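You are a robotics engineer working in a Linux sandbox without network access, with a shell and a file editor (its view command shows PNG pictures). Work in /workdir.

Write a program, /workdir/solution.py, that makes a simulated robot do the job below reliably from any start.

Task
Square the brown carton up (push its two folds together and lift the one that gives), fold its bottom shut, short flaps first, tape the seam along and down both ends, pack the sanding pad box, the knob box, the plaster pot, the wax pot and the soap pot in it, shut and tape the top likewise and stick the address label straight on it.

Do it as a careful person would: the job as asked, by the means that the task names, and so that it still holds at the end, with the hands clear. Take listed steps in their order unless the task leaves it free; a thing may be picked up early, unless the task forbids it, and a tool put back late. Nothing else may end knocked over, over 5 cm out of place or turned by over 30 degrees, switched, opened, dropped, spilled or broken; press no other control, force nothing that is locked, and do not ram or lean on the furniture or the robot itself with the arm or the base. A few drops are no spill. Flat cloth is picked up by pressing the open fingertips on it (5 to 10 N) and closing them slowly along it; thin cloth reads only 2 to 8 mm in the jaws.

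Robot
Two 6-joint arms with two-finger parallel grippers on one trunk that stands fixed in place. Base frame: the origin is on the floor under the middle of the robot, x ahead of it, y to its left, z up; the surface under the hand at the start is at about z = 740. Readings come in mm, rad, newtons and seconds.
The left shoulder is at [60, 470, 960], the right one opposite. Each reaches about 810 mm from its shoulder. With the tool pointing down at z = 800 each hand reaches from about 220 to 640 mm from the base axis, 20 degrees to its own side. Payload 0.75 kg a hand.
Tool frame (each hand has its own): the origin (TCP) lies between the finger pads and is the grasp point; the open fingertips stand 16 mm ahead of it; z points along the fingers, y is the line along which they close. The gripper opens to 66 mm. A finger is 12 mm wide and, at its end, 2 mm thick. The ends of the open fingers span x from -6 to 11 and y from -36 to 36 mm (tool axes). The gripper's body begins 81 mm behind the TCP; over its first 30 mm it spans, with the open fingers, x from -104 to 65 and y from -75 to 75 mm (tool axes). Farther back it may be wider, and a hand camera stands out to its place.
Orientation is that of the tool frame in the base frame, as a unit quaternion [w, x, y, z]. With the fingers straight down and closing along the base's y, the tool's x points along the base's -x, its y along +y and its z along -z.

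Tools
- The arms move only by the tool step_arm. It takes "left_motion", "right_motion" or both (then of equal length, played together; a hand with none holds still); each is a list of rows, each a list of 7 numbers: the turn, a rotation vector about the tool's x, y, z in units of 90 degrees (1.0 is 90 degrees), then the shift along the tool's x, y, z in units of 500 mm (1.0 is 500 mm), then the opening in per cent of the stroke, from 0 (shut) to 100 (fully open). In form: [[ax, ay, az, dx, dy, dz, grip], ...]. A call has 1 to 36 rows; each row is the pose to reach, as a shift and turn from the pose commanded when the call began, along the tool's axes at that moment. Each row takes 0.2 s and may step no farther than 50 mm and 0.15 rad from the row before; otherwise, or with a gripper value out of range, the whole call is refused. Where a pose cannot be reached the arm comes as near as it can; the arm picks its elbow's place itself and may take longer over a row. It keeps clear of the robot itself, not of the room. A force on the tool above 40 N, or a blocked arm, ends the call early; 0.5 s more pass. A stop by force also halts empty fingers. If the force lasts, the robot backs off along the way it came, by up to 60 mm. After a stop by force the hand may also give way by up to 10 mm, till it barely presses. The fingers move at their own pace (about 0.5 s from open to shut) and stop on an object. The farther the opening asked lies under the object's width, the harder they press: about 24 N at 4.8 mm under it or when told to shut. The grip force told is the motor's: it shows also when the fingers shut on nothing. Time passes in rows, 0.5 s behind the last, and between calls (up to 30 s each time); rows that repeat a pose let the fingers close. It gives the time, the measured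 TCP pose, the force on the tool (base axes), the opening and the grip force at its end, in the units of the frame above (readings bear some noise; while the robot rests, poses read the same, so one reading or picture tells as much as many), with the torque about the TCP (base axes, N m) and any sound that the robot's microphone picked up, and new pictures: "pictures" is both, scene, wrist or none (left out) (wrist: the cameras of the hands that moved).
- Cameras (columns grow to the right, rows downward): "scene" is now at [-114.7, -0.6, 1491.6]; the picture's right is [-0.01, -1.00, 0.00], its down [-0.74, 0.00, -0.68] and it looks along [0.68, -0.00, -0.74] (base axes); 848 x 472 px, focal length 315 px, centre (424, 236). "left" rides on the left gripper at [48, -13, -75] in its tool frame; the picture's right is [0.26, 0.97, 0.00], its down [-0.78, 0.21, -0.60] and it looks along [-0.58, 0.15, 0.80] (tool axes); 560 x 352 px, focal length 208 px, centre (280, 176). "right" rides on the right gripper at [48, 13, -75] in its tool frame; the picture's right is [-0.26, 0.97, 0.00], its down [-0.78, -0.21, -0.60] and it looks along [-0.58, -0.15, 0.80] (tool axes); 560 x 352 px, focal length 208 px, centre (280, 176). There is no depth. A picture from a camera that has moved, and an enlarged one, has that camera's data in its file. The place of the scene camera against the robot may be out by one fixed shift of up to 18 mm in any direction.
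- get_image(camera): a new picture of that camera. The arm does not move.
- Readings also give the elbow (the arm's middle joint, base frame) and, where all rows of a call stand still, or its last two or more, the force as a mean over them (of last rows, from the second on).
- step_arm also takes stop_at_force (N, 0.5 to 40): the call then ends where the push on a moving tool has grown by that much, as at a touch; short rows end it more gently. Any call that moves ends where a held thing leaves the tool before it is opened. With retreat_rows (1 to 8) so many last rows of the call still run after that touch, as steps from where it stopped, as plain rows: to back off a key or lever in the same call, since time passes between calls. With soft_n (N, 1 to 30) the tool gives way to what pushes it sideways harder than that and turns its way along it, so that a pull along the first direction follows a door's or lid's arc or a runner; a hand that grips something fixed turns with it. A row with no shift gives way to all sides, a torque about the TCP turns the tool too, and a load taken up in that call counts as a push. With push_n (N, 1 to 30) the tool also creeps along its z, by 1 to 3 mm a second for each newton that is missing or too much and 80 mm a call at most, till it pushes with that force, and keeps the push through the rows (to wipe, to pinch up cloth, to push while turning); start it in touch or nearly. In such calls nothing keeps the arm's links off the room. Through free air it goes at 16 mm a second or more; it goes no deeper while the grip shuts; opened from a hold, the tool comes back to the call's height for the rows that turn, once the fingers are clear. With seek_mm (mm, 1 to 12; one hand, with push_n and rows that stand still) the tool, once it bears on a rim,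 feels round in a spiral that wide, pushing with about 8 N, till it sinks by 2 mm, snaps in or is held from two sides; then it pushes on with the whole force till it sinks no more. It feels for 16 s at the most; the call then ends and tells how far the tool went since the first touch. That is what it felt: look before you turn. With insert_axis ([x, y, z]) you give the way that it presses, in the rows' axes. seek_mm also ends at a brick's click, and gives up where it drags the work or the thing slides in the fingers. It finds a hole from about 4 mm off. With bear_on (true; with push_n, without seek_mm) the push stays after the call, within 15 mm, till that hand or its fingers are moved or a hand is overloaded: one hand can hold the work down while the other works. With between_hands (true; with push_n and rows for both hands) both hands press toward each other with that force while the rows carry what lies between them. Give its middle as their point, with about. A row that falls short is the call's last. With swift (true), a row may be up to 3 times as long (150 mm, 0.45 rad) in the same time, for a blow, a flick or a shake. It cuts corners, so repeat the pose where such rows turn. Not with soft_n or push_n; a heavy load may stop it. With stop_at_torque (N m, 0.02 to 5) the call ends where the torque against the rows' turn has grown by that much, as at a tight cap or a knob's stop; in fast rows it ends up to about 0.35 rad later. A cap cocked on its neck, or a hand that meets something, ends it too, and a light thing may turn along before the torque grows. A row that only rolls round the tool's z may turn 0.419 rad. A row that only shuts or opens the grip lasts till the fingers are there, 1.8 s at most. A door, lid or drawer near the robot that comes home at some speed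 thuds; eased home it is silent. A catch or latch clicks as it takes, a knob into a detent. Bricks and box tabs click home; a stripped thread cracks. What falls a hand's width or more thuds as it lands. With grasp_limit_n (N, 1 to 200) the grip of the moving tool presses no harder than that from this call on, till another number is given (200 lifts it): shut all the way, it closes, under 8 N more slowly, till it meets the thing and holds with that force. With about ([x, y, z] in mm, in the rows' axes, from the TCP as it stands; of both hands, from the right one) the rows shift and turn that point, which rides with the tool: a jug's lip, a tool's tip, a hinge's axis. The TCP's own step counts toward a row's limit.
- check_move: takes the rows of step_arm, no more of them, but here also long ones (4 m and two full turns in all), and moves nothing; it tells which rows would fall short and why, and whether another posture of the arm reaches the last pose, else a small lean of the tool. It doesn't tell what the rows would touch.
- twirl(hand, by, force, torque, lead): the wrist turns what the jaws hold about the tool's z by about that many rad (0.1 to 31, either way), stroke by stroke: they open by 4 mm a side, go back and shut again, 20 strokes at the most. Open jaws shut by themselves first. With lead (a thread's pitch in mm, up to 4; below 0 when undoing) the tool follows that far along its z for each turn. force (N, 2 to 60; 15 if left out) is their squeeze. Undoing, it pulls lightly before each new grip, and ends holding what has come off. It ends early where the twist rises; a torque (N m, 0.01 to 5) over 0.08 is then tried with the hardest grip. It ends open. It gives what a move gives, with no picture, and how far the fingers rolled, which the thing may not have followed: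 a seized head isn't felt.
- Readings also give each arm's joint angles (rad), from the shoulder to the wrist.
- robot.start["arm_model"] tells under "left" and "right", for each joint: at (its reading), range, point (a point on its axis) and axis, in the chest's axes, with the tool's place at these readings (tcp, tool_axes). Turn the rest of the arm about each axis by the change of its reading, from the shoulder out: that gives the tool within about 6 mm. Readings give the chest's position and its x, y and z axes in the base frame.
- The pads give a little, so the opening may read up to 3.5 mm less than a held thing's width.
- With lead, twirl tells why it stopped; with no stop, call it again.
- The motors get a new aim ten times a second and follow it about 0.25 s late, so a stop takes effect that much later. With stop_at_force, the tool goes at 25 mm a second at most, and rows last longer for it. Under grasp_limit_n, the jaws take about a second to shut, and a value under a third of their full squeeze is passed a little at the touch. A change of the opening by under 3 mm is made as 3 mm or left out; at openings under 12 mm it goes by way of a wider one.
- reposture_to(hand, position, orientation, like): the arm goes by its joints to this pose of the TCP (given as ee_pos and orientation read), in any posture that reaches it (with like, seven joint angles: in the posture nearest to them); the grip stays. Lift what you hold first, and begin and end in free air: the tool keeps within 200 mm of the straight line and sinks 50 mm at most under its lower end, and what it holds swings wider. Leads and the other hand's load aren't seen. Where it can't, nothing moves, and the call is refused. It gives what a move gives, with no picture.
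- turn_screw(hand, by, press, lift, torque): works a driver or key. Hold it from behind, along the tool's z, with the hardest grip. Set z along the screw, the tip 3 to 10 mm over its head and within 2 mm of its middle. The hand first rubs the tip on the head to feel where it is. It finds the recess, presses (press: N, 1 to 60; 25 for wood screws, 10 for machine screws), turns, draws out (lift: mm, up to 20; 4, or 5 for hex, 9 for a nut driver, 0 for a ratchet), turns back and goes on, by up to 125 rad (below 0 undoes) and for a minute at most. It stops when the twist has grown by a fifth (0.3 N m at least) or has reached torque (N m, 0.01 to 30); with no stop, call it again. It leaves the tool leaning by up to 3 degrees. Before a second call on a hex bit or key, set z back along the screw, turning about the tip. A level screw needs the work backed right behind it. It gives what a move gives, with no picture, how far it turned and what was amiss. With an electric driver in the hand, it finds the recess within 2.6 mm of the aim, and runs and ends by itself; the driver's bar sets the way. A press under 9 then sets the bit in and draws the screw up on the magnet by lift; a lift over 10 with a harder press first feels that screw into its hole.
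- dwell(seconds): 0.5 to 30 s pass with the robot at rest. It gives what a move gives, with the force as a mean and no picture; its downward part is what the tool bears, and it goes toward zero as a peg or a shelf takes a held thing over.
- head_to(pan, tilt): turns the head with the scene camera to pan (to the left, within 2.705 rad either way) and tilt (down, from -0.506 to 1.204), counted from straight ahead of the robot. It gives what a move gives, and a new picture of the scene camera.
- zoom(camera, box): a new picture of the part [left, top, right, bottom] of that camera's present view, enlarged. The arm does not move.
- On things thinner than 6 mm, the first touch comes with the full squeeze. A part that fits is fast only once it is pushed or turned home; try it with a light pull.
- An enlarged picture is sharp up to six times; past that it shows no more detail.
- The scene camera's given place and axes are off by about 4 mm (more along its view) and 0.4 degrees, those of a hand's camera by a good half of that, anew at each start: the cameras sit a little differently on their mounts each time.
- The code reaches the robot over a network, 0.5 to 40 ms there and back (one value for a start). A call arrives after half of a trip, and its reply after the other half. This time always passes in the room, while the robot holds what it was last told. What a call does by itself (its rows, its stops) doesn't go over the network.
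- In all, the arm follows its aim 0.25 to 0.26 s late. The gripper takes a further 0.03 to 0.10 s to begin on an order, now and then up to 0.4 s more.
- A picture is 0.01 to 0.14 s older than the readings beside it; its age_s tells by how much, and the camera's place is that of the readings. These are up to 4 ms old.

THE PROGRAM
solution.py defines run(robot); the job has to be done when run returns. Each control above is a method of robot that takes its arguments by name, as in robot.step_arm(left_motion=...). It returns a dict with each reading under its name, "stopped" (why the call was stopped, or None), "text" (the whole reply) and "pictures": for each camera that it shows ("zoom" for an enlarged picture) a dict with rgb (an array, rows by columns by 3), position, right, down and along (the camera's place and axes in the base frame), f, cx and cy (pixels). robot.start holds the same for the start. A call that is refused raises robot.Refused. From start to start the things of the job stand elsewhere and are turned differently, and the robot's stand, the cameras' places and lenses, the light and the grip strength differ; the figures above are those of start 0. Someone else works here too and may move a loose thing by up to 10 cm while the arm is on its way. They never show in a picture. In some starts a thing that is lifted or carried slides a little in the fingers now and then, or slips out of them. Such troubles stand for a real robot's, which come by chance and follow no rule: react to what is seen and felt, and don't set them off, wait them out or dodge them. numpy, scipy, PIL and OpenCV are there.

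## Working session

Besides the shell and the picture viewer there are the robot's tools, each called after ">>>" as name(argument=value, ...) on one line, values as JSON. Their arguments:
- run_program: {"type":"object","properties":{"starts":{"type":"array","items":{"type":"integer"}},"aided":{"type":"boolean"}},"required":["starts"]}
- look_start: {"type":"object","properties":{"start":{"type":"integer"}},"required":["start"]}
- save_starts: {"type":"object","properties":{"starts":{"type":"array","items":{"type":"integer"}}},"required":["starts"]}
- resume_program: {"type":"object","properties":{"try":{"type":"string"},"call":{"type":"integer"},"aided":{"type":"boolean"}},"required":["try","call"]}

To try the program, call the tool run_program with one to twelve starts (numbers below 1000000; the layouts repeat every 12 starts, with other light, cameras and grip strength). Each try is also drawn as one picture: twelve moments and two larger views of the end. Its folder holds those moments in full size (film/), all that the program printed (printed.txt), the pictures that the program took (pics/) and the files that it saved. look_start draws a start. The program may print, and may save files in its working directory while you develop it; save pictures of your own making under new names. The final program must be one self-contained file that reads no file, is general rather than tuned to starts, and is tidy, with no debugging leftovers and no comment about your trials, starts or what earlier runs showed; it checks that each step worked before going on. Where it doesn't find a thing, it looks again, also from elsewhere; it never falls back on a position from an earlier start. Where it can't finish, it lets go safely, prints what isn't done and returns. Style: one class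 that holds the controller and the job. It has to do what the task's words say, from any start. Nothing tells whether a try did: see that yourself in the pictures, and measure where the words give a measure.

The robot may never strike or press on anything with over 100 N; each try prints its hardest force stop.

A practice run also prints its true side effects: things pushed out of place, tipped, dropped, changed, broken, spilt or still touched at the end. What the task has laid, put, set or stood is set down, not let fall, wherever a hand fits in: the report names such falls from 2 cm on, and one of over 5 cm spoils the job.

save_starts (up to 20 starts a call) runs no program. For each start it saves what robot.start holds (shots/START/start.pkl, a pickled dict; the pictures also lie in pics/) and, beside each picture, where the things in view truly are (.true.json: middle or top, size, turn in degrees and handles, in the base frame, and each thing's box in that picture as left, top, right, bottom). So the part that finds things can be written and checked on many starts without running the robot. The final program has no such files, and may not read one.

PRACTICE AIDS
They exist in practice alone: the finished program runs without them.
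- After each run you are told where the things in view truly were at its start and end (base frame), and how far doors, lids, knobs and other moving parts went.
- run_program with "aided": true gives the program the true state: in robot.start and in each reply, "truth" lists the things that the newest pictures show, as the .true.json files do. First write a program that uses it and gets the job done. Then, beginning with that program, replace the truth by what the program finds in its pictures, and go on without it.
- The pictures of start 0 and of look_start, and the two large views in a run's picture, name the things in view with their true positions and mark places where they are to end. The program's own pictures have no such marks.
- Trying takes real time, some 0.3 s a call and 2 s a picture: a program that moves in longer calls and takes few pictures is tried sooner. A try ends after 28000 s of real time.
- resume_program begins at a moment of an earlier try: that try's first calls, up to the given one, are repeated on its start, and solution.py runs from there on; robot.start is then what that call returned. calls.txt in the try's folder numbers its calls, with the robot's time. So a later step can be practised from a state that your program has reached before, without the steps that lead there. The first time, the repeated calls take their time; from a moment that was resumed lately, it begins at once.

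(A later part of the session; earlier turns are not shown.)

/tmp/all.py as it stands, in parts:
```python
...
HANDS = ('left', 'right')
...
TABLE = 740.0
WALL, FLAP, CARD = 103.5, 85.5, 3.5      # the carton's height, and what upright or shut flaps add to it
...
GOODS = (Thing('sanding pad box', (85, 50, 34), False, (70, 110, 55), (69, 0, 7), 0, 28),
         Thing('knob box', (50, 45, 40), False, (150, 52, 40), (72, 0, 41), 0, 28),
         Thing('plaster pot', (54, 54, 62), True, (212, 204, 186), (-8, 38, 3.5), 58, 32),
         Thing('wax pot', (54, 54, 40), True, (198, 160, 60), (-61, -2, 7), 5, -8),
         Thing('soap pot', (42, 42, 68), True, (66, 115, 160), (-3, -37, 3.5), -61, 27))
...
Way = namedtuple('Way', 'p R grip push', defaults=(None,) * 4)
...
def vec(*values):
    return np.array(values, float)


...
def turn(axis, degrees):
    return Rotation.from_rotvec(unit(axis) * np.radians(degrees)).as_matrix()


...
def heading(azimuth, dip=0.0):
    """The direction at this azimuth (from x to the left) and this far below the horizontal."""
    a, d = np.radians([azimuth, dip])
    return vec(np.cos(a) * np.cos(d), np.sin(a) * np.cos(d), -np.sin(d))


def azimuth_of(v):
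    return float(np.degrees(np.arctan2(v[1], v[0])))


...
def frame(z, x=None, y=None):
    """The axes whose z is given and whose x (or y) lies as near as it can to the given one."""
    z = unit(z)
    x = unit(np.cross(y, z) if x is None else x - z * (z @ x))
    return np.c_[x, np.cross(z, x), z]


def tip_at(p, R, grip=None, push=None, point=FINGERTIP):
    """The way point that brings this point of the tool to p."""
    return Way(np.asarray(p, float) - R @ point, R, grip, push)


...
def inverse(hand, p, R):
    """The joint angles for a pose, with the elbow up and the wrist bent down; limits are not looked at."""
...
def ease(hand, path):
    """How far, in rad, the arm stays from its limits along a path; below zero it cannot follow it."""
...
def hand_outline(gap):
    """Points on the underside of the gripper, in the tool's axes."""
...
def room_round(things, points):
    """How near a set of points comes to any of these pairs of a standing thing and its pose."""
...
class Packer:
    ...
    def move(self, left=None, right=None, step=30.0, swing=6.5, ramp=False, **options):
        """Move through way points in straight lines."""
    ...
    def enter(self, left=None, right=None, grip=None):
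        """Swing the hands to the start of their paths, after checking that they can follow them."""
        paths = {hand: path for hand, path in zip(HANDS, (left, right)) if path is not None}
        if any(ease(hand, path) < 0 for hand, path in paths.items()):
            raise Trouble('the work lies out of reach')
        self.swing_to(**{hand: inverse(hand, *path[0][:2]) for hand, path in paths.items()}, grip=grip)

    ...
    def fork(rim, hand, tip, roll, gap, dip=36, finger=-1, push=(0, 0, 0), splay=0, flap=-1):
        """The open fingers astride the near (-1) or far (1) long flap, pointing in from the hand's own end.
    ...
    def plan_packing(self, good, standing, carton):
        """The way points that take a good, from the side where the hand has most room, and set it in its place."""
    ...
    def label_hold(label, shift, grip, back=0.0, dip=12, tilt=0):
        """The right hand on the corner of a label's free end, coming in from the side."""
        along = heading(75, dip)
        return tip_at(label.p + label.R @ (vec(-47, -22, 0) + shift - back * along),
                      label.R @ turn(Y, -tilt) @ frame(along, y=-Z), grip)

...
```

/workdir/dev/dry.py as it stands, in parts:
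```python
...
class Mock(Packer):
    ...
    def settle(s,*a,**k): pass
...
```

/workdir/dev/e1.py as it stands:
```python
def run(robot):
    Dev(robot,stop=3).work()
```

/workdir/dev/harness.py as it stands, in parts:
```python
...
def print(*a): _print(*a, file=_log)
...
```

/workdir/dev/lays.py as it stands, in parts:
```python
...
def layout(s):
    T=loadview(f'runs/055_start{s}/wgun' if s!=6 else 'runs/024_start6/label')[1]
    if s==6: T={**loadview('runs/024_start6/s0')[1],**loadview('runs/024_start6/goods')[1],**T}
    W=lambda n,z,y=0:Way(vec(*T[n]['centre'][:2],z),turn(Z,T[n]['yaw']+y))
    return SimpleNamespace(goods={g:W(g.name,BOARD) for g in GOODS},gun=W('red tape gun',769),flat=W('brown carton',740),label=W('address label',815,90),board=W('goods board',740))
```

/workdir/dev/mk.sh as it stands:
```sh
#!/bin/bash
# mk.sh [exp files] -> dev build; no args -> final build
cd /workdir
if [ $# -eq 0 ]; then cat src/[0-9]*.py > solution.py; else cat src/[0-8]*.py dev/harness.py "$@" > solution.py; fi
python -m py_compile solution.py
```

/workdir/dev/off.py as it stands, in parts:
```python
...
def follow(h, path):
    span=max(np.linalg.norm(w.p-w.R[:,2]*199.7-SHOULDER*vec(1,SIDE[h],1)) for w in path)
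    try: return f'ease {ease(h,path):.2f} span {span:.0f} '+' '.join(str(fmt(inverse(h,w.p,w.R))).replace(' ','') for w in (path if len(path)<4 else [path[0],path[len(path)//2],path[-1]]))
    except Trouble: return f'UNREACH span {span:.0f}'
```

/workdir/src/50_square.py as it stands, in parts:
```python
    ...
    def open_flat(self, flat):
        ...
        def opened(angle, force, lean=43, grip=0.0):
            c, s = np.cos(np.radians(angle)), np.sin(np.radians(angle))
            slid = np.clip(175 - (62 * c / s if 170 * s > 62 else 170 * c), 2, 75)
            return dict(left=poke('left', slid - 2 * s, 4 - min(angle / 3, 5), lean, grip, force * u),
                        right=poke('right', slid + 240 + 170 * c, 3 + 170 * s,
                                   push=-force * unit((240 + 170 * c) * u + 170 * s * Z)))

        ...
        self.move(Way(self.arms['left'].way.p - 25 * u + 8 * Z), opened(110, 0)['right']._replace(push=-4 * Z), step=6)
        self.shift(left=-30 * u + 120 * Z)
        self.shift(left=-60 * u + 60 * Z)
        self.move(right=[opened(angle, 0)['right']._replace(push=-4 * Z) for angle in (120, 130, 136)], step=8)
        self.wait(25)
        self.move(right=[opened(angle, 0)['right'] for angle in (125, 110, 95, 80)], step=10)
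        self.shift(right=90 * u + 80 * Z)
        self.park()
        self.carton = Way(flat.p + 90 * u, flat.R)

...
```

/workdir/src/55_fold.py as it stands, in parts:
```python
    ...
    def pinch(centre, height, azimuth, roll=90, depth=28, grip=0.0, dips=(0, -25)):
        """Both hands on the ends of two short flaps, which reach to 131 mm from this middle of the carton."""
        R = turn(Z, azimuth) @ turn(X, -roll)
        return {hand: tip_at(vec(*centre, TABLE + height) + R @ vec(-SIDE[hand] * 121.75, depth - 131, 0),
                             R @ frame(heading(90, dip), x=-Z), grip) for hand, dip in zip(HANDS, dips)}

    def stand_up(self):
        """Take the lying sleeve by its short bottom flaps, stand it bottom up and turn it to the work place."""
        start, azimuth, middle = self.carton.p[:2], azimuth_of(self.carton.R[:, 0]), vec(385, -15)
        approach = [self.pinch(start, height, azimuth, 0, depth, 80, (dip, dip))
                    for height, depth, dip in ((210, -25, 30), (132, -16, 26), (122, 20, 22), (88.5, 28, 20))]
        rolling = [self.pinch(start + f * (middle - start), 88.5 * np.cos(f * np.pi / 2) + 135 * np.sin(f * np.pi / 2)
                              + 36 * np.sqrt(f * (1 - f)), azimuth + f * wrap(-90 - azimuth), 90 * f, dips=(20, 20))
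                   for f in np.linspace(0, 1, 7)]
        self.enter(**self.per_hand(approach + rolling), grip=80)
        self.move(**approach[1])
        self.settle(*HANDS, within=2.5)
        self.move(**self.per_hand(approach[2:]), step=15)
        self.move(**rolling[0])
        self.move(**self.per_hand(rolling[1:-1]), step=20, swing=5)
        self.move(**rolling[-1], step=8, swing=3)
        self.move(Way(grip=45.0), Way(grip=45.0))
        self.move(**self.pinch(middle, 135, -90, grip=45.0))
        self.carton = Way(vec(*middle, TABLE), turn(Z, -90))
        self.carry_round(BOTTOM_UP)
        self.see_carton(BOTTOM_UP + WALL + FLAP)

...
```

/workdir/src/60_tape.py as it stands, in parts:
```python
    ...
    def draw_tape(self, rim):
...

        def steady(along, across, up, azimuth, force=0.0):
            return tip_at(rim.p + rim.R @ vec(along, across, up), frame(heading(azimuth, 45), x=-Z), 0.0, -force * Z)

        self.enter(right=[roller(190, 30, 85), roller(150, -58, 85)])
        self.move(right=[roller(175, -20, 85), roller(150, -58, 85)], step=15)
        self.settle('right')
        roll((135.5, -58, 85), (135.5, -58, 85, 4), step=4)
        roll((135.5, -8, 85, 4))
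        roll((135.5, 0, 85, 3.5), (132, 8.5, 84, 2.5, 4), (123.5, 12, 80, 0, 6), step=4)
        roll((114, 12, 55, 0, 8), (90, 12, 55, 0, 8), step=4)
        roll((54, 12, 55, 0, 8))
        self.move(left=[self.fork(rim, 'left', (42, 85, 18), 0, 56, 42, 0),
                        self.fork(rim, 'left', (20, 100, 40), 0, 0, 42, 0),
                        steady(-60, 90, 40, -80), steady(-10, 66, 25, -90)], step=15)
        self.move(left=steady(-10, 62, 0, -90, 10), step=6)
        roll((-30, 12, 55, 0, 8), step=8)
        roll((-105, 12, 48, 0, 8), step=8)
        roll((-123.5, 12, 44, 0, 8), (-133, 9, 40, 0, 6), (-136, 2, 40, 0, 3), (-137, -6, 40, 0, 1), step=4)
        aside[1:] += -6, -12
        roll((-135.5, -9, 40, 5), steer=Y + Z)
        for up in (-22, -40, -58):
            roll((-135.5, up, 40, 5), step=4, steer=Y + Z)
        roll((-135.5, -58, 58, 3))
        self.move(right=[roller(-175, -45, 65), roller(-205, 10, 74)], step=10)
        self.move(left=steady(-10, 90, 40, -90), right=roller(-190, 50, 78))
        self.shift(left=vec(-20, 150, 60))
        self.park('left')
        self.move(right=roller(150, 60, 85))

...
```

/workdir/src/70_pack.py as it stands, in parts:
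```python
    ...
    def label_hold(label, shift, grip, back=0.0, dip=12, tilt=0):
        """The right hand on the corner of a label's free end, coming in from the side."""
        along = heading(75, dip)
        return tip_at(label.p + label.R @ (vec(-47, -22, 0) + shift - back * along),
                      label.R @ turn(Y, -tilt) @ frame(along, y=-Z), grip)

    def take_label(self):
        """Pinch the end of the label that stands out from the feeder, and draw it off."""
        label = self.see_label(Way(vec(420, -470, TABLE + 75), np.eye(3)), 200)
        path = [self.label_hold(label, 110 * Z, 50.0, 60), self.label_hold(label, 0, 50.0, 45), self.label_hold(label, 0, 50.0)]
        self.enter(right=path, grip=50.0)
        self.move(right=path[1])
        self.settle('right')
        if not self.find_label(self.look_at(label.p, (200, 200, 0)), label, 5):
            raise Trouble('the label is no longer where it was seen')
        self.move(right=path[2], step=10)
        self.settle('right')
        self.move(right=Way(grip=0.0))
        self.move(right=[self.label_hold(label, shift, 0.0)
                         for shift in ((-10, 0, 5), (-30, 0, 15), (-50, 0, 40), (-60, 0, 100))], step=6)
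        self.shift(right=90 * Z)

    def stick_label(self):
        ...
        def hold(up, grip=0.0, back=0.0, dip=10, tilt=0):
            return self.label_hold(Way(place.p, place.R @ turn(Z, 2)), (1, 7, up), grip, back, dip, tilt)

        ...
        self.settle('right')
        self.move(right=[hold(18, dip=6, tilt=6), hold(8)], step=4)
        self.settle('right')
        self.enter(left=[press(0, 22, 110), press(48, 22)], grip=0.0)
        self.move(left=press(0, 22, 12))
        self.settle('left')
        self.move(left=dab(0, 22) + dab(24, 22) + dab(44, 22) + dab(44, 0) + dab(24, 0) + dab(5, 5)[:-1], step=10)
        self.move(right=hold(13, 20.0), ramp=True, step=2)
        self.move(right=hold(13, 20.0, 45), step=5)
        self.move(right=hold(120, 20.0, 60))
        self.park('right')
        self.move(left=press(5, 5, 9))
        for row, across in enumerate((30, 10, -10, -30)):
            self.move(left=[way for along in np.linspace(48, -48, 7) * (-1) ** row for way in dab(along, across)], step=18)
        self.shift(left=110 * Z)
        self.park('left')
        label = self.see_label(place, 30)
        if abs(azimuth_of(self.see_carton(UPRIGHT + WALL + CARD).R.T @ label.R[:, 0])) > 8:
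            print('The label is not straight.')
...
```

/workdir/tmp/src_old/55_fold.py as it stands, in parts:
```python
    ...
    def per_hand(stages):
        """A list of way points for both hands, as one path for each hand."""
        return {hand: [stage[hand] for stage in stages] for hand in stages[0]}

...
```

```bash
cd /workdir; cat > /tmp/r.py <<'E'
import sys; sys.path.insert(0,'/workdir/dev'); from lays import *
carton=Way(vec(398,-40,740),turn(Z,-36)); place=Way(carton.p+carton.R@vec(0,-42,WALL+2),carton.R)
for flip in (0,180):
    F=lambda w:Way(w.p,w.R@turn(Z,flip))
    print('stick',flip,follow('right',[F(P.label_hold(place,(1,7,up),0,back,dip,tilt)) for up,back,dip,tilt in ((120,0,4,10),(8,0,10,0),(13,45,10,0))]))
    for s in (4,5,9,10,2):
        L=layout(s); print(s,flip,follow('right',[F(P.label_hold(L.label,sh,0,b)) for sh,b in ((110*Z,60),(0,0),((-60,0,190),0))]))
carton=Way(vec(405,-34,740),turn(Z,-39))
for s in range(12):
    L=layout(s); st={g:L.goods[h] for g,h in zip(GOODS,L.goods)}; o=[]
    for g in GOODS:
        w,path,inside=P.plan_packing(g,st,carton); pose=st.pop(g); R=path[2].R
        pts=np.concatenate([p+hand_outline(66)@R.T for p in np.linspace(path[1].p,path[2].p,6)])
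        room=[room_round(list(st.items()),q[None]) for q in pts] if st else [99]; k=int(np.argmin(room))%len(hand_outline(66))
        o.append(f"{g.name[:3]} az{azimuth_of(R[:,2]):.0f} l{np.degrees(np.arccos(-R[2,2])):.0f} r{min(room):.0f}#{k} m{ease('left',path):.2f}")
    print(s,' | '.join(o))
E
python /tmp/r.py
```

```text
stick 0 ease 0.45 span 304 [71,17,133,-144,64,63] [70,33,131,-146,66,81] [75,28,139,-142,70,82]
4 0 ease 0.36 span 426 [-46,31,102,63,100,132] [-38,46,105,67,88,117] [-44,12,117,65,101,135]
5 0 ease 0.30 span 299 [-56,15,132,51,99,115] [-46,38,135,61,81,96] [-57,-8,144,52,106,124]
9 0 ease 0.15 span 352 [-64,21,120,42,107,115] [-57,40,126,46,87,100] [-68,1,133,41,114,119]
10 0 ease 0.36 span 282 [-58,13,136,55,96,116] [-47,38,138,66,80,94] [-57,-11,147,57,103,127]
2 0 ease 0.30 span 437 [-40,33,99,58,105,131] [-33,47,103,62,92,116] [-39,14,115,59,106,134]
stick 180 ease 0.45 span 304 [71,17,133,-144,64,-117] [70,33,131,-146,66,-99] [75,28,139,-142,70,-98]
4 180 ease 0.36 span 426 [-46,31,102,63,100,-48] [-38,46,105,67,88,-63] [-44,12,117,65,101,-45]
5 180 ease 0.30 span 299 [-56,15,132,51,99,-65] [-46,38,135,61,81,-84] [-57,-8,144,52,106,-56]
9 180 ease 0.15 span 352 [-64,21,120,42,107,-65] [-57,40,126,46,87,-80] [-68,1,133,41,114,-61]
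10 180 ease 0.36 span 282 [-58,13,136,55,96,-64] [-47,38,138,66,80,-86] [-57,-11,147,57,103,-53]
2 180 ease 0.30 span 437 [-40,33,99,58,105,-49] [-33,47,103,62,92,-64] [-39,14,115,59,106,-46]
0 san az-56 l28 r8#45 m0.36 | kno az-56 l28 r22#73 m0.45 | pla az-161 l32 r23#4 m0.23 | wax az-41 l8 r75#58 m0.54 | soa az-146 l27 r99#0 m0.41
1 san az-69 l28 r9#45 m0.46 | kno az-69 l28 r22#73 m0.15 | pla az36 l32 r24#12 m0.58 | wax az-69 l8 r83#69 m0.22 | soa az-144 l27 r99#0 m0.36
2 san az-4 l28 r8#45 m0.20 | kno az-4 l28 r22#73 m0.33 | pla az-79 l32 r14#20 m0.17 | wax az26 l8 r72#58 m0.37 | soa az11 l27 r99#0 m0.42
3 san az64 l28 r9#45 m0.55 | kno az64 l28 r22#73 m0.53 | pla az-41 l32 r23#4 m0.40 | wax az64 l8 r82#69 m0.50 | soa az-86 l27 r99#0 m0.45
4 san az-14 l20 r6#46 m0.16 | kno az76 l28 r13#3 m0.56 | pla az61 l32 r24#4 m0.59 | wax az166 l8 r82#69 m0.37 | soa az31 l27 r99#0 m0.38
5 san az1 l20 r6#46 m0.10 | kno az-179 l28 r22#73 m0.09 | pla az61 l32 r34#3 m0.48 | wax az-179 l8 r82#69 m0.44 | soa az-119 l27 r99#0 m0.33
6 san az-66 l28 r8#45 m0.47 | kno az-66 l28 r22#73 m0.16 | pla az39 l32 r23#12 m0.62 | wax az-66 l8 r82#69 m0.23 | soa az-141 l27 r99#0 m0.38
7 san az1 l28 r9#45 m0.03 | kno az-89 l28 r13#3 m0.65 | pla az-134 l32 r41#0 m0.49 | wax az16 l8 r76#58 m0.20 | soa az-149 l27 r99#0 m0.50
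8 san az-96 l28 r8#45 m0.32 | kno az-6 l28 r13#11 m0.34 | pla az84 l32 r68#8 m0.49 | wax az-51 l8 r78#58 m0.10 | soa az-141 l27 r99#0 m0.31
9 san az-166 l28 r8#47 m0.16 | kno az-166 l28 r60#0 m0.01 | pla az-121 l32 r40#0 m0.43 | wax az14 l8 r82#69 m0.22 | soa az-136 l27 r99#0 m0.60
10 san az8 l28 r8#45 m0.04 | kno az98 l28 r13#11 m0.67 | pla az-142 l32 r50#0 m0.39 | wax az23 l8 r76#58 m0.21 | soa az-157 l27 r99#0 m0.36
11 san az-148 l28 r8#45 m0.35 | kno az32 l28 r61#0 m0.51 | pla az32 l32 r67#0 m0.29 | wax az-148 l8 r82#69 m0.36 | soa az62 l27 r99#0 m0.54
```

```bash
cd /workdir; cat > /tmp/r.py <<'E'
import sys; sys.path.insert(0,'/workdir/dev'); from lays import *
for base,c,az in ((83,(392,-50),-36),(0,(400,-40),-37),(0,(405,-34),-41)):
    rim=Way(vec(*c,740+base+105.5),turn(Z,az))
    def steady(along, across, up, azimuth,dip=45): return tip_at(rim.p + rim.R @ vec(along, across, up), frame(heading(azimuth, dip), x=-Z))
    for w in [P.fork(rim,'left',(60,85,3),0,56,42,0),P.fork(rim, 'left', (42, 85, 18), 0, 56, 42, 0),P.fork(rim, 'left', (20, 100, 40), 0, 0, 42, 0),P.fork(rim, 'left', (20, 100, 40), 0, 0, 60, 0),steady(-60, 90, 40, -80),steady(-60, 90, 40, -80,60),steady(-60, 90, 40, -80,30), steady(-10, 66, 25, -90),steady(-10, 62, 0, -90),steady(-10, 62, 0, -90,55)]:
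        print(fmt(inverse('left',w.p,w.R)),end=' ')
    print()
E
python /tmp/r.py; ls runs/044_start6 | head -50
```

```text
[68, 20, 99, -55, 29, 74] [70, 16, 102, -54, 31, 73] [70, 10, 106, -51, 32, 71] [66, 15, 90, -19, 50, 39] [40, 14, 99, 45, 39, -68] [44, 18, 85, 21, 53, -45] [37, 13, 109, 82, 37, -105] [40, 27, 80, 45, 49, -73] [41, 29, 82, 48, 46, -76] [43, 31, 74, 31, 53, -61] 
[66, 28, 105, -82, 22, 102] [68, 24, 109, -80, 23, 101] [67, 17, 114, -78, 23, 98] [64, 20, 100, -23, 35, 43] [38, 22, 105, 61, 32, -89] [42, 24, 93, 27, 42, -55] [35, 24, 112, 99, 38, -128] [39, 34, 86, 55, 42, -87] [39, 37, 87, 58, 40, -91] [42, 38, 80, 38, 44, -71] 
[63, 26, 108, -89, 17, 104] [65, 22, 111, -87, 17, 103] [64, 16, 117, -83, 17, 98] [61, 18, 102, -19, 32, 33] [37, 23, 103, 60, 34, -89] [41, 25, 92, 28, 43, -56] [33, 25, 111, 96, 39, -126] [38, 35, 84, 54, 44, -87] [38, 38, 85, 57, 41, -91] [41, 38, 78, 38, 45, -72] 
back.pkl
calls.txt
edge.pkl
film
film.png
log.txt
p0.png
p0.view
p1.png
p1.view
p2.png
p2.view
pics
printed.txt
solution.py
t0.png
t0.view
t1.png
t1.view
t2.png
t2.view
t3.png
t3.view
t4.png
t4.view
```

```bash
cd /workdir; python - <<'E'
p='src/60_tape.py'; s=open(p).read()
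s=s.replace('''        def steady(along, across, up, azimuth, force=0.0):
            return tip_at(rim.p + rim.R @ vec(along, across, up), frame(heading(azimuth, 45), x=-Z), 0.0, -force * Z)
''','''        def steady(along, across, up, azimuth=-54, dip=45, grip=0.0, force=0.0):
            return tip_at(rim.p + rim.R @ vec(along, across, up), rim.R @ frame(heading(azimuth, dip), x=-Z), grip,
                          -force * Z)
''')
s=s.replace('''        self.move(left=[self.fork(rim, 'left', (42, 85, 18), 0, 56, 42, 0),
                        self.fork(rim, 'left', (20, 100, 40), 0, 0, 42, 0),
                        steady(-60, 90, 40, -80), steady(-10, 66, 25, -90)], step=15)
        self.move(left=steady(-10, 62, 0, -90, 10), step=6)
''','''        self.move(left=[steady(-78, 0, 18, 0, 42, 85.0), steady(-100, 15, 40, 0, 42), steady(-100, 100, 45, 0, 55),
                        steady(-70, 110, 45, -40, 58), steady(-10, 66, 25)], step=20)
        self.move(left=steady(-10, 62, 0, force=10), step=6)
''')
s=s.replace("steady(-10, 90, 40, -90), right","steady(-10, 90, 40), right")
open(p,'w').write(s)
p='src/70_pack.py'; s=open(p).read()
s=s.replace("frame(along, y=-Z), grip)","frame(along, y=Z), grip)")
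open(p,'w').write(s)
p='src/50_square.py'; s=open(p).read()
s=s.replace("170 * c), 2, 75)","170 * c), 2, 100)").replace("flat.p + 90 * u, flat.R","flat.p + 105 * u, flat.R")
open(p,'w').write(s)
p='src/55_fold.py'; s=open(p).read()
a=s.index("        start, azimuth, middle = self.carton.p[:2]"); b=s.index("        self.move(**self.per_hand(rolling[1:-1])")
s=s[:a]+'''        start, azimuth, lying, middle = self.carton.p[:2], azimuth_of(self.carton.R[:, 0]), vec(440, -10), vec(385, -15)
        approach = [self.pinch(start, height, azimuth, 0, depth, 80, (42, 42))
                    for height, depth in ((230, -30), (135, -20), (88.5, 28))]
        rolling = [self.pinch(lying + f * (middle - lying), 88.5 * np.cos(f * np.pi / 2) + 135 * np.sin(f * np.pi / 2)
                              + 36 * np.sqrt(f * (1 - f)), -90, 90 * f, dips=(20, 20)) for f in np.linspace(0, 1, 7)]
        self.enter(**self.per_hand(approach + rolling), grip=80)
        self.move(**approach[1])
        self.settle(*HANDS, within=2.5)
        self.move(**approach[2], step=15)
        self.move(Way(grip=0.0), Way(grip=0.0))
        self.move(**self.pinch(lying, 88.5, -90, 0, dips=(42, 42)), step=8, swing=2)
        self.carton = Way(vec(*lying, TABLE), turn(Z, -90))
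        self.move(Way(grip=45.0), Way(grip=45.0))
        self.move(**self.pinch(lying, 88.5, -90, 0, grip=45.0, dips=(20, 20)))
        self.move(**rolling[0])
'''+s[b:]
open(p,'w').write(s)
E
python dev/dry.py | grep -v "goal\|limit6\|pack:"
```

```text
tom up stand_up:842 left deck 0:16 4:22 5:22 7:16 9:17
tom up stand_up:843 left deck 0:16 7:16 9:17
tom up stand_up:844 left deck 0:21 7:19 9:19
tom up stand_up:847 left deck 12x 0:20
tom up stand_up:847 right deck 12x 0:20
tom up stand_up:848 left deck 12x 0:20
tom up stand_up:848 right deck 12x 0:20
bottom draw_tape:1049 HANDS 12x 0:13
he top draw_tape:1041 right leaflet swing 0:14 5:18 6:12
he top draw_tape:1049 HANDS 12x 0:13
bel on stick_label:1180 right deck 12x 0:22
bel on stick_label:1182 right deck 12x 0:11
bel on stick_label:1188 right deck 12x 0:22
bel on stick_label:1189 right deck 12x 0:-0
bel on stick_label:1190 right deck 12x 0:9
tom up stand_up:842 right deck 8x 9:6
tom up stand_up:843 right deck 7x 9:6
tom up stand_up:844 right deck 2:17 4:17 7:12 9:7 10:17 11:11
bel on take_label:1152 right deck 5:20 9:10 10:10
bel on take_label:1156 right deck 5:21 9:10 10:11
bel on take_label:1159 right deck 5:14 9:-7 10:9
bottom take_gun:983 right feeder 6:3
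bottom put_gun_back:1018 right feeder 6:3
he top take_gun:983 right feeder 6:3
he top put_gun_back:1018 right feeder 6:3
n over turn_over:904 left soap pot 7:6
bel on take_label:1158 right deck 9:11 10:17
```

```bash
cd /workdir; python - <<'E'
p='src/70_pack.py'; s=open(p).read()
s=s.replace("((-10, 0, 5), (-30, 0, 15), (-50, 0, 40), (-60, 0, 100))","((-8, 0, 5), (-20, 0, 20), (-28, 0, 50), (-30, 0, 100))")
s=s.replace('''        self.move(right=hold(13, 20.0, 45), step=5)
        self.move(right=hold(120, 20.0, 60))
''','''        self.move(right=hold(13, 20.0, 28), step=5)
        self.move(right=[hold(60, 20.0, 40), hold(120, 20.0, 50)])
''')
open(p,'w').write(s)
E
sed -i 's/stop=3/stop=5/' dev/e1.py; dev/mk.sh dev/e1.py
```

```text
(no output)
```

>>> run_program(starts=[0,4,7,9,2], aided=true)

```text
start 0: the program ran to its end; ended at 336 s after 233 calls; force stops 0; side effects: parcel back bottom is still touched; parcel front bottom is still touched; picture: runs/056_start0/film.png
truly, at the start (base frame, mm): brown carton middle [427.0, 73.0, 742.0], turned -74.0 degrees; sanding pad box middle [494.0, 369.0, 766.0], turned 124.0 degrees; brown carton inside top [384.0, 60.0, 828.0], turned -74.0 degrees; knob box middle [591.0, 381.0, 769.0], turned 124.0 degrees; plaster pot middle [442.0, 284.0, 780.0], turned 124.0 degrees; wax pot middle [544.0, 453.0, 769.0], turned 124.0 degrees; soap pot middle [394.0, 357.0, 783.0], turned 124.0 degrees; address label middle [449.0, -447.0, 815.0], turned -85.0 degrees; brown carton front bottom flap middle [337.0, 47.0, 742.0], turned to 0.0 degrees (shut 90.0, open 0.0); brown carton left bottom flap middle [331.0, 82.0, 749.0], turned to 0.0 degrees (shut 90.0, open 0.0); brown carton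 left wall middle [418.0, 106.0, 749.0], turned to 2.0 degrees (shut 90.0, open 0.0); brown carton back bottom flap middle [383.0, -116.0, 752.0], turned to 0.0 degrees (shut 90.0, open 0.0); brown carton back wall middle [473.0, -91.0, 752.0], turned to 178.0 degrees (shut 90.0, open 0.0); brown carton left top flap middle [504.0, 131.0, 749.0], turned to 0.0 degrees (shut 90.0, open 0.0); brown carton front top flap middle [518.0, 98.0, 742.0], turned to 0.0 degrees (shut 90.0, open 0.0); brown carton back top flap middle [564.0, -66.0, 752.0], turned to 0.0 degrees (shut 90.0, open 0.0)
truly, at the end (base frame, mm): brown carton middle [344.0, -124.0, 876.0], turned -35.0 degrees; sanding pad box middle [494.0, 369.0, 766.0], turned 124.0 degrees; brown carton inside top [394.0, -53.0, 921.0], turned -35.0 degrees; knob box middle [591.0, 381.0, 769.0], turned 124.0 degrees; plaster pot middle [442.0, 284.0, 780.0], turned 124.0 degrees; soap pot middle [394.0, 357.0, 783.0], turned 124.0 degrees; address label middle [449.0, -447.0, 815.0], turned -85.0 degrees; brown carton left bottom flap middle [331.0, -11.0, 923.0], turned to 90.0 degrees (shut 90.0, open 0.0); brown carton left wall middle [297.0, 15.0, 876.0], turned to 87.8 degrees (shut 90.0, open 0.0); brown carton back bottom flap middle [424.0, -21.0, 927.0], turned to 90.3 degrees (shut 90.0, open 0.0); brown carton front bottom flap middle [369.0, -89.0, 927.0], turned to 90.3 degrees (shut 90.0, open 0.0); brown carton back wall middle [449.0, 14.0, 876.0], turned to 92.2 degrees (shut 90.0, open 0.0); brown carton right bottom flap middle [462.0, -99.0, 923.0], turned to 90.0 degrees (shut 90.0, open 0.0); brown carton left top flap middle [297.0, 15.0, 786.0], turned to -0.0 degrees (shut 90.0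, open 0.0); brown carton back top flap middle [448.0, 14.0, 783.0], turned to 0.4 degrees (shut 90.0, open 0.0); brown carton front top flap middle [345.0, -123.0, 783.0], turned to 2.3 degrees (shut 90.0, open 0.0)
truly, parts that move: brown carton front bottom flap turns from 90 (shut) to 0 (open) degrees: 0 at the start, 0 to 90.3 on the way, 90.3 at the end; brown carton left bottom flap turns from 90 (shut) to 0 (open) degrees: 0 at the start, -0.9 to 106.9 on the way, 90 at the end; brown carton left wall turns from 90 (shut) to 0 (open) degrees: 2 at the start, 2 to 135 on the way, 87.8 at the end; brown carton back bottom flap turns from 90 (shut) to 0 (open) degrees: 0 at the start, 0 to 90.3 on the way, 90.3 at the end; brown carton back wall turns from 90 (shut) to 0 (open) degrees: 178 at the start, 45 to 178 on the way, 92.2 at the end; brown carton left top flap turns from 90 (shut) to 0 (open) degrees: 0 at the start, 0 to 0 on the way, -0 at the end; brown carton front top flap turns from 90 (shut) to 0 (open) degrees: 0 at the start, -1.5 to 2.3 on the way, 2.3 at the end; brown carton back top flap turns from 90 (shut) to 0 (open) degrees: 0 at the start, -1.1 to 0.4 on the way, 0.4 at the end

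start 4: the program ran to its end; ended at 197 s after 151 calls; force stops 0; side effects: none; picture: runs/056_start4/film.png
truly, at the start (base frame, mm): brown carton middle [429.0, 63.0, 742.0], turned -96.0 degrees; sanding pad box middle [489.0, 376.0, 766.0], turned -14.0 degrees; brown carton inside top [384.0, 68.0, 828.0], turned -96.0 degrees; knob box middle [425.0, 301.0, 769.0], turned -14.0 degrees; plaster pot middle [469.0, 473.0, 780.0], turned -14.0 degrees; wax pot middle [508.0, 280.0, 769.0], turned -14.0 degrees; soap pot middle [554.0, 452.0, 783.0], turned -14.0 degrees; address label middle [494.0, -502.0, 815.0], turned -94.0 degrees; brown carton back bottom flap middle [316.0, -95.0, 752.0], turned to 0.0 degrees (shut 90.0, open 0.0); brown carton back wall middle [410.0, -105.0, 752.0], turned to 178.0 degrees (shut 90.0, open 0.0); brown carton front bottom flap middle [335.0, 74.0, 742.0], turned to 0.0 degrees (shut 90.0, open 0.0); brown carton back top flap middle [503.0, -116.0, 752.0], turned to 0.0 degrees (shut 90.0, open 0.0); brown carton left bottom flap middle [343.0, 108.0, 749.0], turned to 0.0 degrees (shut 90.0, open 0.0); brown carton left wall middle [432.0, 98.0, 749.0], turned to 2.0 degrees (shut 90.0, open 0.0); brown carton front top flap middle [522.0, 53.0, 742.0], turned to 0.0 degrees (shut 90.0, open 0.0); goods board middle [489.0, 376.0, 744.0], turned -14.0 degrees
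truly, at the end (base frame, mm): brown carton middle [353.0, -107.0, 876.0], turned -36.0 degrees; sanding pad box middle [489.0, 376.0, 766.0], turned -14.0 degrees; brown carton inside top [404.0, -37.0, 921.0], turned -36.0 degrees; knob box middle [425.0, 301.0, 769.0], turned -14.0 degrees; plaster pot middle [469.0, 473.0, 780.0], turned -14.0 degrees; wax pot middle [508.0, 280.0, 769.0], turned -14.0 degrees; soap pot middle [554.0, 452.0, 783.0], turned -14.0 degrees; address label middle [494.0, -502.0, 815.0], turned -94.0 degrees; label feeder middle [520.0, -504.0, 777.0], turned -94.0 degrees; red tape gun middle [430.0, -326.0, 769.0], turned 0.0 degrees; goods board middle [489.0, 376.0, 744.0], turned -14.0 degrees
truly, parts that move: brown carton back bottom flap turns from 90 (shut) to 0 (open) degrees: 0 at the start, 0 to 0.2 on the way, 0.2 at the end; brown carton back wall turns from 90 (shut) to 0 (open) degrees: 178 at the start, 45 to 178 on the way, 92.8 at the end; brown carton front bottom flap turns from 90 (shut) to 0 (open) degrees: 0 at the start, 0 to 0.5 on the way, 0.5 at the end; brown carton back top flap turns from 90 (shut) to 0 (open) degrees: 0 at the start, 0 to 0.1 on the way, 0.1 at the end; brown carton left bottom flap turns from 90 (shut) to 0 (open) degrees: 0 at the start, -0.3 to 1.7 on the way, 0 at the end; brown carton left wall turns from 90 (shut) to 0 (open) degrees: 2 at the start, 2 to 135 on the way, 87.2 at the end; brown carton front top flap turns from 90 (shut) to 0 (open) degrees: 0 at the start, 0 to 0 on the way, 0 at the end; brown carton left top flap turns from 90 (shut) to 0 (open) degrees: 0 at the start, -0.1 to 0 on the way, -0.1 at the end

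start 7: the program ran to its end; ended at 228 s after 165 calls; force stops 0; side effects: parcel is still touched; parcel front bottom is still touched; parcel left bottom is still touched; picture: runs/056_start7/film.png
truly, at the start (base frame, mm): brown carton middle [471.0, 67.0, 742.0], turned -107.0 degrees; sanding pad box middle [400.0, 382.0, 766.0], turned -179.0 degrees; brown carton inside top [429.0, 80.0, 828.0], turned -107.0 degrees; knob box middle [442.0, 471.0, 769.0], turned -179.0 degrees; plaster pot middle [443.0, 293.0, 780.0], turned -179.0 degrees; wax pot middle [356.0, 470.0, 769.0], turned -179.0 degrees; soap pot middle [356.0, 292.0, 783.0], turned -179.0 degrees; address label middle [448.0, -448.0, 815.0], turned -84.0 degrees; brown carton back bottom flap middle [332.0, -68.0, 752.0], turned to 0.0 degrees (shut 90.0, open 0.0); brown carton back wall middle [421.0, -96.0, 752.0], turned to 178.0 degrees (shut 90.0, open 0.0); brown carton front bottom flap middle [381.0, 94.0, 742.0], turned to 0.0 degrees (shut 90.0, open 0.0); brown carton left bottom flap middle [395.0, 127.0, 749.0], turned to 0.0 degrees (shut 90.0, open 0.0); brown carton left wall middle [481.0, 100.0, 749.0], turned to 2.0 degrees (shut 90.0, open 0.0); brown carton back top flap middle [511.0, -123.0, 752.0], turned to 0.0 degrees (shut 90.0, open 0.0); goods board middle [400.0, 382.0, 744.0], turned -179.0 degrees; brown carton front top flap middle [561.0, 39.0, 742.0], turned to 0.0 degrees (shut 90.0, open 0.0)
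truly, at the end (base frame, mm): brown carton middle [392.0, -55.0, 900.0], turned -56.0 degrees; sanding pad box middle [400.0, 382.0, 766.0], turned -179.0 degrees; knob box middle [442.0, 471.0, 769.0], turned -179.0 degrees; plaster pot middle [443.0, 293.0, 780.0], turned -179.0 degrees; wax pot middle [356.0, 470.0, 769.0], turned -179.0 degrees; soap pot middle [356.0, 292.0, 783.0], turned -179.0 degrees; address label middle [448.0, -448.0, 815.0], turned -84.0 degrees; brown carton front bottom flap middle [407.0, -45.0, 992.0], turned to 2.5 degrees (shut 90.0, open 0.0); brown carton left bottom flap middle [407.0, 103.0, 974.0], turned to 4.6 degrees (shut 90.0, open 0.0); brown carton right bottom flap middle [509.0, -67.0, 921.0], turned to 103.7 degrees (shut 90.0, open 0.0); brown carton right wall middle [529.0, -104.0, 885.0], turned to 92.2 degrees (shut 90.0, open 0.0); brown carton back bottom flap middle [543.0, 57.0, 962.0], turned to -0.9 degrees (shut 90.0, open 0.0); brown carton left wall middle [392.0, 97.0, 885.0], turned to 92.2 degrees (shut 90.0, open 0.0); brown carton front top flap middle [377.0, -64.0, 808.0], turned to -1.3 degrees (shut 90.0, open 0.0); brown carton right top flap middle [516.0, -112.0, 797.0], turned to 1.3 degrees (shut 90.0, open 0.0); brown carton back wall middle [529.0, 47.0, 870.0], turned to 87.8 degrees (shut 90.0, open 0.0)
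truly, parts that move: brown carton back bottom flap turns from 90 (shut) to 0 (open) degrees: 0 at the start, -11.5 to 0.1 on the way, -0.9 at the end; brown carton back wall turns from 90 (shut) to 0 (open) degrees: 178 at the start, 45 to 178 on the way, 87.8 at the end; brown carton front bottom flap turns from 90 (shut) to 0 (open) degrees: 0 at the start, 0 to 2.6 on the way, 2.5 at the end; brown carton left bottom flap turns from 90 (shut) to 0 (open) degrees: 0 at the start, -0.8 to 4.6 on the way, 4.6 at the end; brown carton left wall turns from 90 (shut) to 0 (open) degrees: 2 at the start, 2 to 135 on the way, 92.2 at the end; brown carton back top flap turns from 90 (shut) to 0 (open) degrees: 0 at the start, 0 to 0.1 on the way, 0.1 at the end; brown carton front top flap turns from 90 (shut) to 0 (open) degrees: 0 at the start, -1.4 to 0 on the way, -1.3 at the end; brown carton left top flap turns from 90 (shut) to 0 (open) degrees: 0 at the start, -2.8 to 0 on the way, -1.1 at the end

start 9: the program ran to its end; ended at 162 s after 114 calls; force stops 0; side effects: none; picture: runs/056_start9/film.png
truly, at the start (base frame, mm): brown carton middle [398.0, 42.0, 742.0], turned -83.0 degrees; sanding pad box middle [431.0, 379.0, 766.0], turned -166.0 degrees; brown carton inside top [354.0, 37.0, 828.0], turned -83.0 degrees; knob box middle [453.0, 474.0, 769.0], turned -166.0 degrees; plaster pot middle [493.0, 301.0, 780.0], turned -166.0 degrees; wax pot middle [370.0, 454.0, 769.0], turned -166.0 degrees; soap pot middle [409.0, 281.0, 783.0], turned -166.0 degrees; address label middle [330.0, -505.0, 815.0], turned -90.0 degrees; brown carton left bottom flap middle [305.0, 67.0, 749.0], turned to 0.0 degrees (shut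 90.0, open 0.0); brown carton front bottom flap middle [305.0, 31.0, 742.0], turned to 0.0 degrees (shut 90.0, open 0.0); brown carton left wall middle [394.0, 77.0, 749.0], turned to 2.0 degrees (shut 90.0, open 0.0); brown carton back bottom flap middle [325.0, -137.0, 752.0], turned to 0.0 degrees (shut 90.0, open 0.0); brown carton left top flap middle [483.0, 88.0, 749.0], turned to 0.0 degrees (shut 90.0, open 0.0); brown carton back wall middle [418.0, -126.0, 752.0], turned to 178.0 degrees (shut 90.0, open 0.0); brown carton front top flap middle [491.0, 53.0, 742.0], turned to 0.0 degrees (shut 90.0, open 0.0); goods board middle [431.0, 379.0, 744.0], turned -166.0 degrees
truly, at the end (base frame, mm): brown carton middle [428.0, -11.0, 758.0], turned -96.0 degrees; sanding pad box middle [431.0, 379.0, 766.0], turned -166.0 degrees; brown carton inside top [383.0, 5.0, 843.0], turned -96.0 degrees; knob box middle [453.0, 474.0, 769.0], turned -166.0 degrees; plaster pot middle [493.0, 301.0, 780.0], turned -166.0 degrees; wax pot middle [370.0, 454.0, 769.0], turned -166.0 degrees; soap pot middle [409.0, 281.0, 783.0], turned -166.0 degrees; address label middle [330.0, -505.0, 815.0], turned -90.0 degrees; label feeder middle [356.0, -505.0, 777.0], turned -90.0 degrees; goods board middle [431.0, 379.0, 744.0], turned -166.0 degrees; red tape gun middle [405.0, -332.0, 769.0], turned 8.0 degrees; brown carton right bottom flap middle [317.0, -203.0, 786.0], turned to -0.1 degrees (shut 90.0, open 0.0)
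truly, parts that move: brown carton left bottom flap turns from 90 (shut) to 0 (open) degrees: 0 at the start, -0.3 to 0 on the way, -0.2 at the end; brown carton front bottom flap turns from 90 (shut) to 0 (open) degrees: 0 at the start, 0 to 0.6 on the way, 0.5 at the end; brown carton left wall turns from 90 (shut) to 0 (open) degrees: 2 at the start, 2 to 2.1 on the way, 2 at the end; brown carton back bottom flap turns from 90 (shut) to 0 (open) degrees: 0 at the start, 0 to 0.1 on the way, 0.1 at the end; brown carton left top flap turns from 90 (shut) to 0 (open) degrees: 0 at the start, 0 to 0.1 on the way, 0.1 at the end; brown carton back wall turns from 90 (shut) to 0 (open) degrees: 178 at the start, 177.9 to 178 on the way, 178 at the end; brown carton front top flap turns from 90 (shut) to 0 (open) degrees: 0 at the start, -0.1 to 0 on the way, -0.1 at the end; brown carton back top flap turns from 90 (shut) to 0 (open) degrees: 0 at the start, 0 to 0.2 on the way, 0.2 at the end

start 2: the program ran to its end; ended at 302 s after 203 calls; force stops 0; side effects: parcel back bottom is still touched; parcel front bottom is still touched; picture: runs/056_start2/film.png
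truly, at the start (base frame, mm): brown carton middle [419.0, 116.0, 742.0], turned -86.0 degrees; sanding pad box middle [608.0, 378.0, 766.0], turned 176.0 degrees; brown carton inside top [374.0, 112.0, 828.0], turned -86.0 degrees; knob box middle [659.0, 462.0, 769.0], turned 176.0 degrees; plaster pot middle [644.0, 285.0, 780.0], turned 176.0 degrees; wax pot middle [573.0, 468.0, 769.0], turned 176.0 degrees; soap pot middle [557.0, 291.0, 783.0], turned 176.0 degrees; address label middle [473.0, -455.0, 815.0], turned -82.0 degrees; brown carton back bottom flap middle [338.0, -61.0, 752.0], turned to 0.0 degrees (shut 90.0, open 0.0); brown carton back wall middle [431.0, -54.0, 752.0], turned to 178.0 degrees (shut 90.0, open 0.0); brown carton back top flap middle [525.0, -47.0, 752.0], turned to 0.0 degrees (shut 90.0, open 0.0); brown carton front bottom flap middle [325.0, 109.0, 742.0], turned to 0.0 degrees (shut 90.0, open 0.0); brown carton left bottom flap middle [326.0, 144.0, 749.0], turned to 0.0 degrees (shut 90.0, open 0.0); brown carton left wall middle [416.0, 151.0, 749.0], turned to 2.0 degrees (shut 90.0, open 0.0); red tape gun middle [421.0, -292.0, 769.0], turned 3.0 degrees; brown carton front top flap middle [512.0, 123.0, 742.0], turned to 0.0 degrees (shut 90.0, open 0.0)
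truly, at the end (base frame, mm): brown carton middle [344.0, -117.0, 876.0], turned -34.0 degrees; sanding pad box middle [608.0, 378.0, 766.0], turned 176.0 degrees; brown carton inside top [393.0, -46.0, 921.0], turned -34.0 degrees; knob box middle [659.0, 462.0, 769.0], turned 176.0 degrees; plaster pot middle [644.0, 285.0, 780.0], turned 176.0 degrees; wax pot middle [573.0, 468.0, 769.0], turned 176.0 degrees; soap pot middle [557.0, 291.0, 783.0], turned 176.0 degrees; address label middle [473.0, -455.0, 815.0], turned -82.0 degrees; brown carton left bottom flap middle [330.0, -4.0, 923.0], turned to 89.9 degrees (shut 90.0, open 0.0); brown carton back bottom flap middle [423.0, -13.0, 927.0], turned to 90.2 degrees (shut 90.0, open 0.0); brown carton left wall middle [295.0, 21.0, 876.0], turned to 87.9 degrees (shut 90.0, open 0.0); brown carton front bottom flap middle [369.0, -82.0, 927.0], turned to 89.6 degrees (shut 90.0, open 0.0); brown carton back wall middle [447.0, 23.0, 876.0], turned to 92.1 degrees (shut 90.0, open 0.0); brown carton right bottom flap middle [462.0, -90.0, 923.0], turned to 89.9 degrees (shut 90.0, open 0.0); brown carton left top flap middle [295.0, 21.0, 786.0], turned to -0.0 degrees (shut 90.0, open 0.0); brown carton back top flap middle [447.0, 23.0, 783.0], turned to 0.4 degrees (shut 90.0, open 0.0)
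truly, parts that move: brown carton back bottom flap turns from 90 (shut) to 0 (open) degrees: 0 at the start, 0 to 90.2 on the way, 90.2 at the end; brown carton back wall turns from 90 (shut) to 0 (open) degrees: 178 at the start, 45 to 178 on the way, 92.1 at the end; brown carton back top flap turns from 90 (shut) to 0 (open) degrees: 0 at the start, -0.5 to 0.4 on the way, 0.4 at the end; brown carton front bottom flap turns from 90 (shut) to 0 (open) degrees: 0 at the start, 0 to 89.6 on the way, 89.6 at the end; brown carton left bottom flap turns from 90 (shut) to 0 (open) degrees: 0 at the start, -0.1 to 106.7 on the way, 89.9 at the end; brown carton left wall turns from 90 (shut) to 0 (open) degrees: 2 at the start, 2 to 135 on the way, 87.9 at the end; brown carton front top flap turns from 90 (shut) to 0 (open) degrees: 0 at the start, -2.1 to 0 on the way, -1.2 at the end; brown carton left top flap turns from 90 (shut) to 0 (open) degrees: 0 at the start, 0 to 0 on the way, -0 at the end
```

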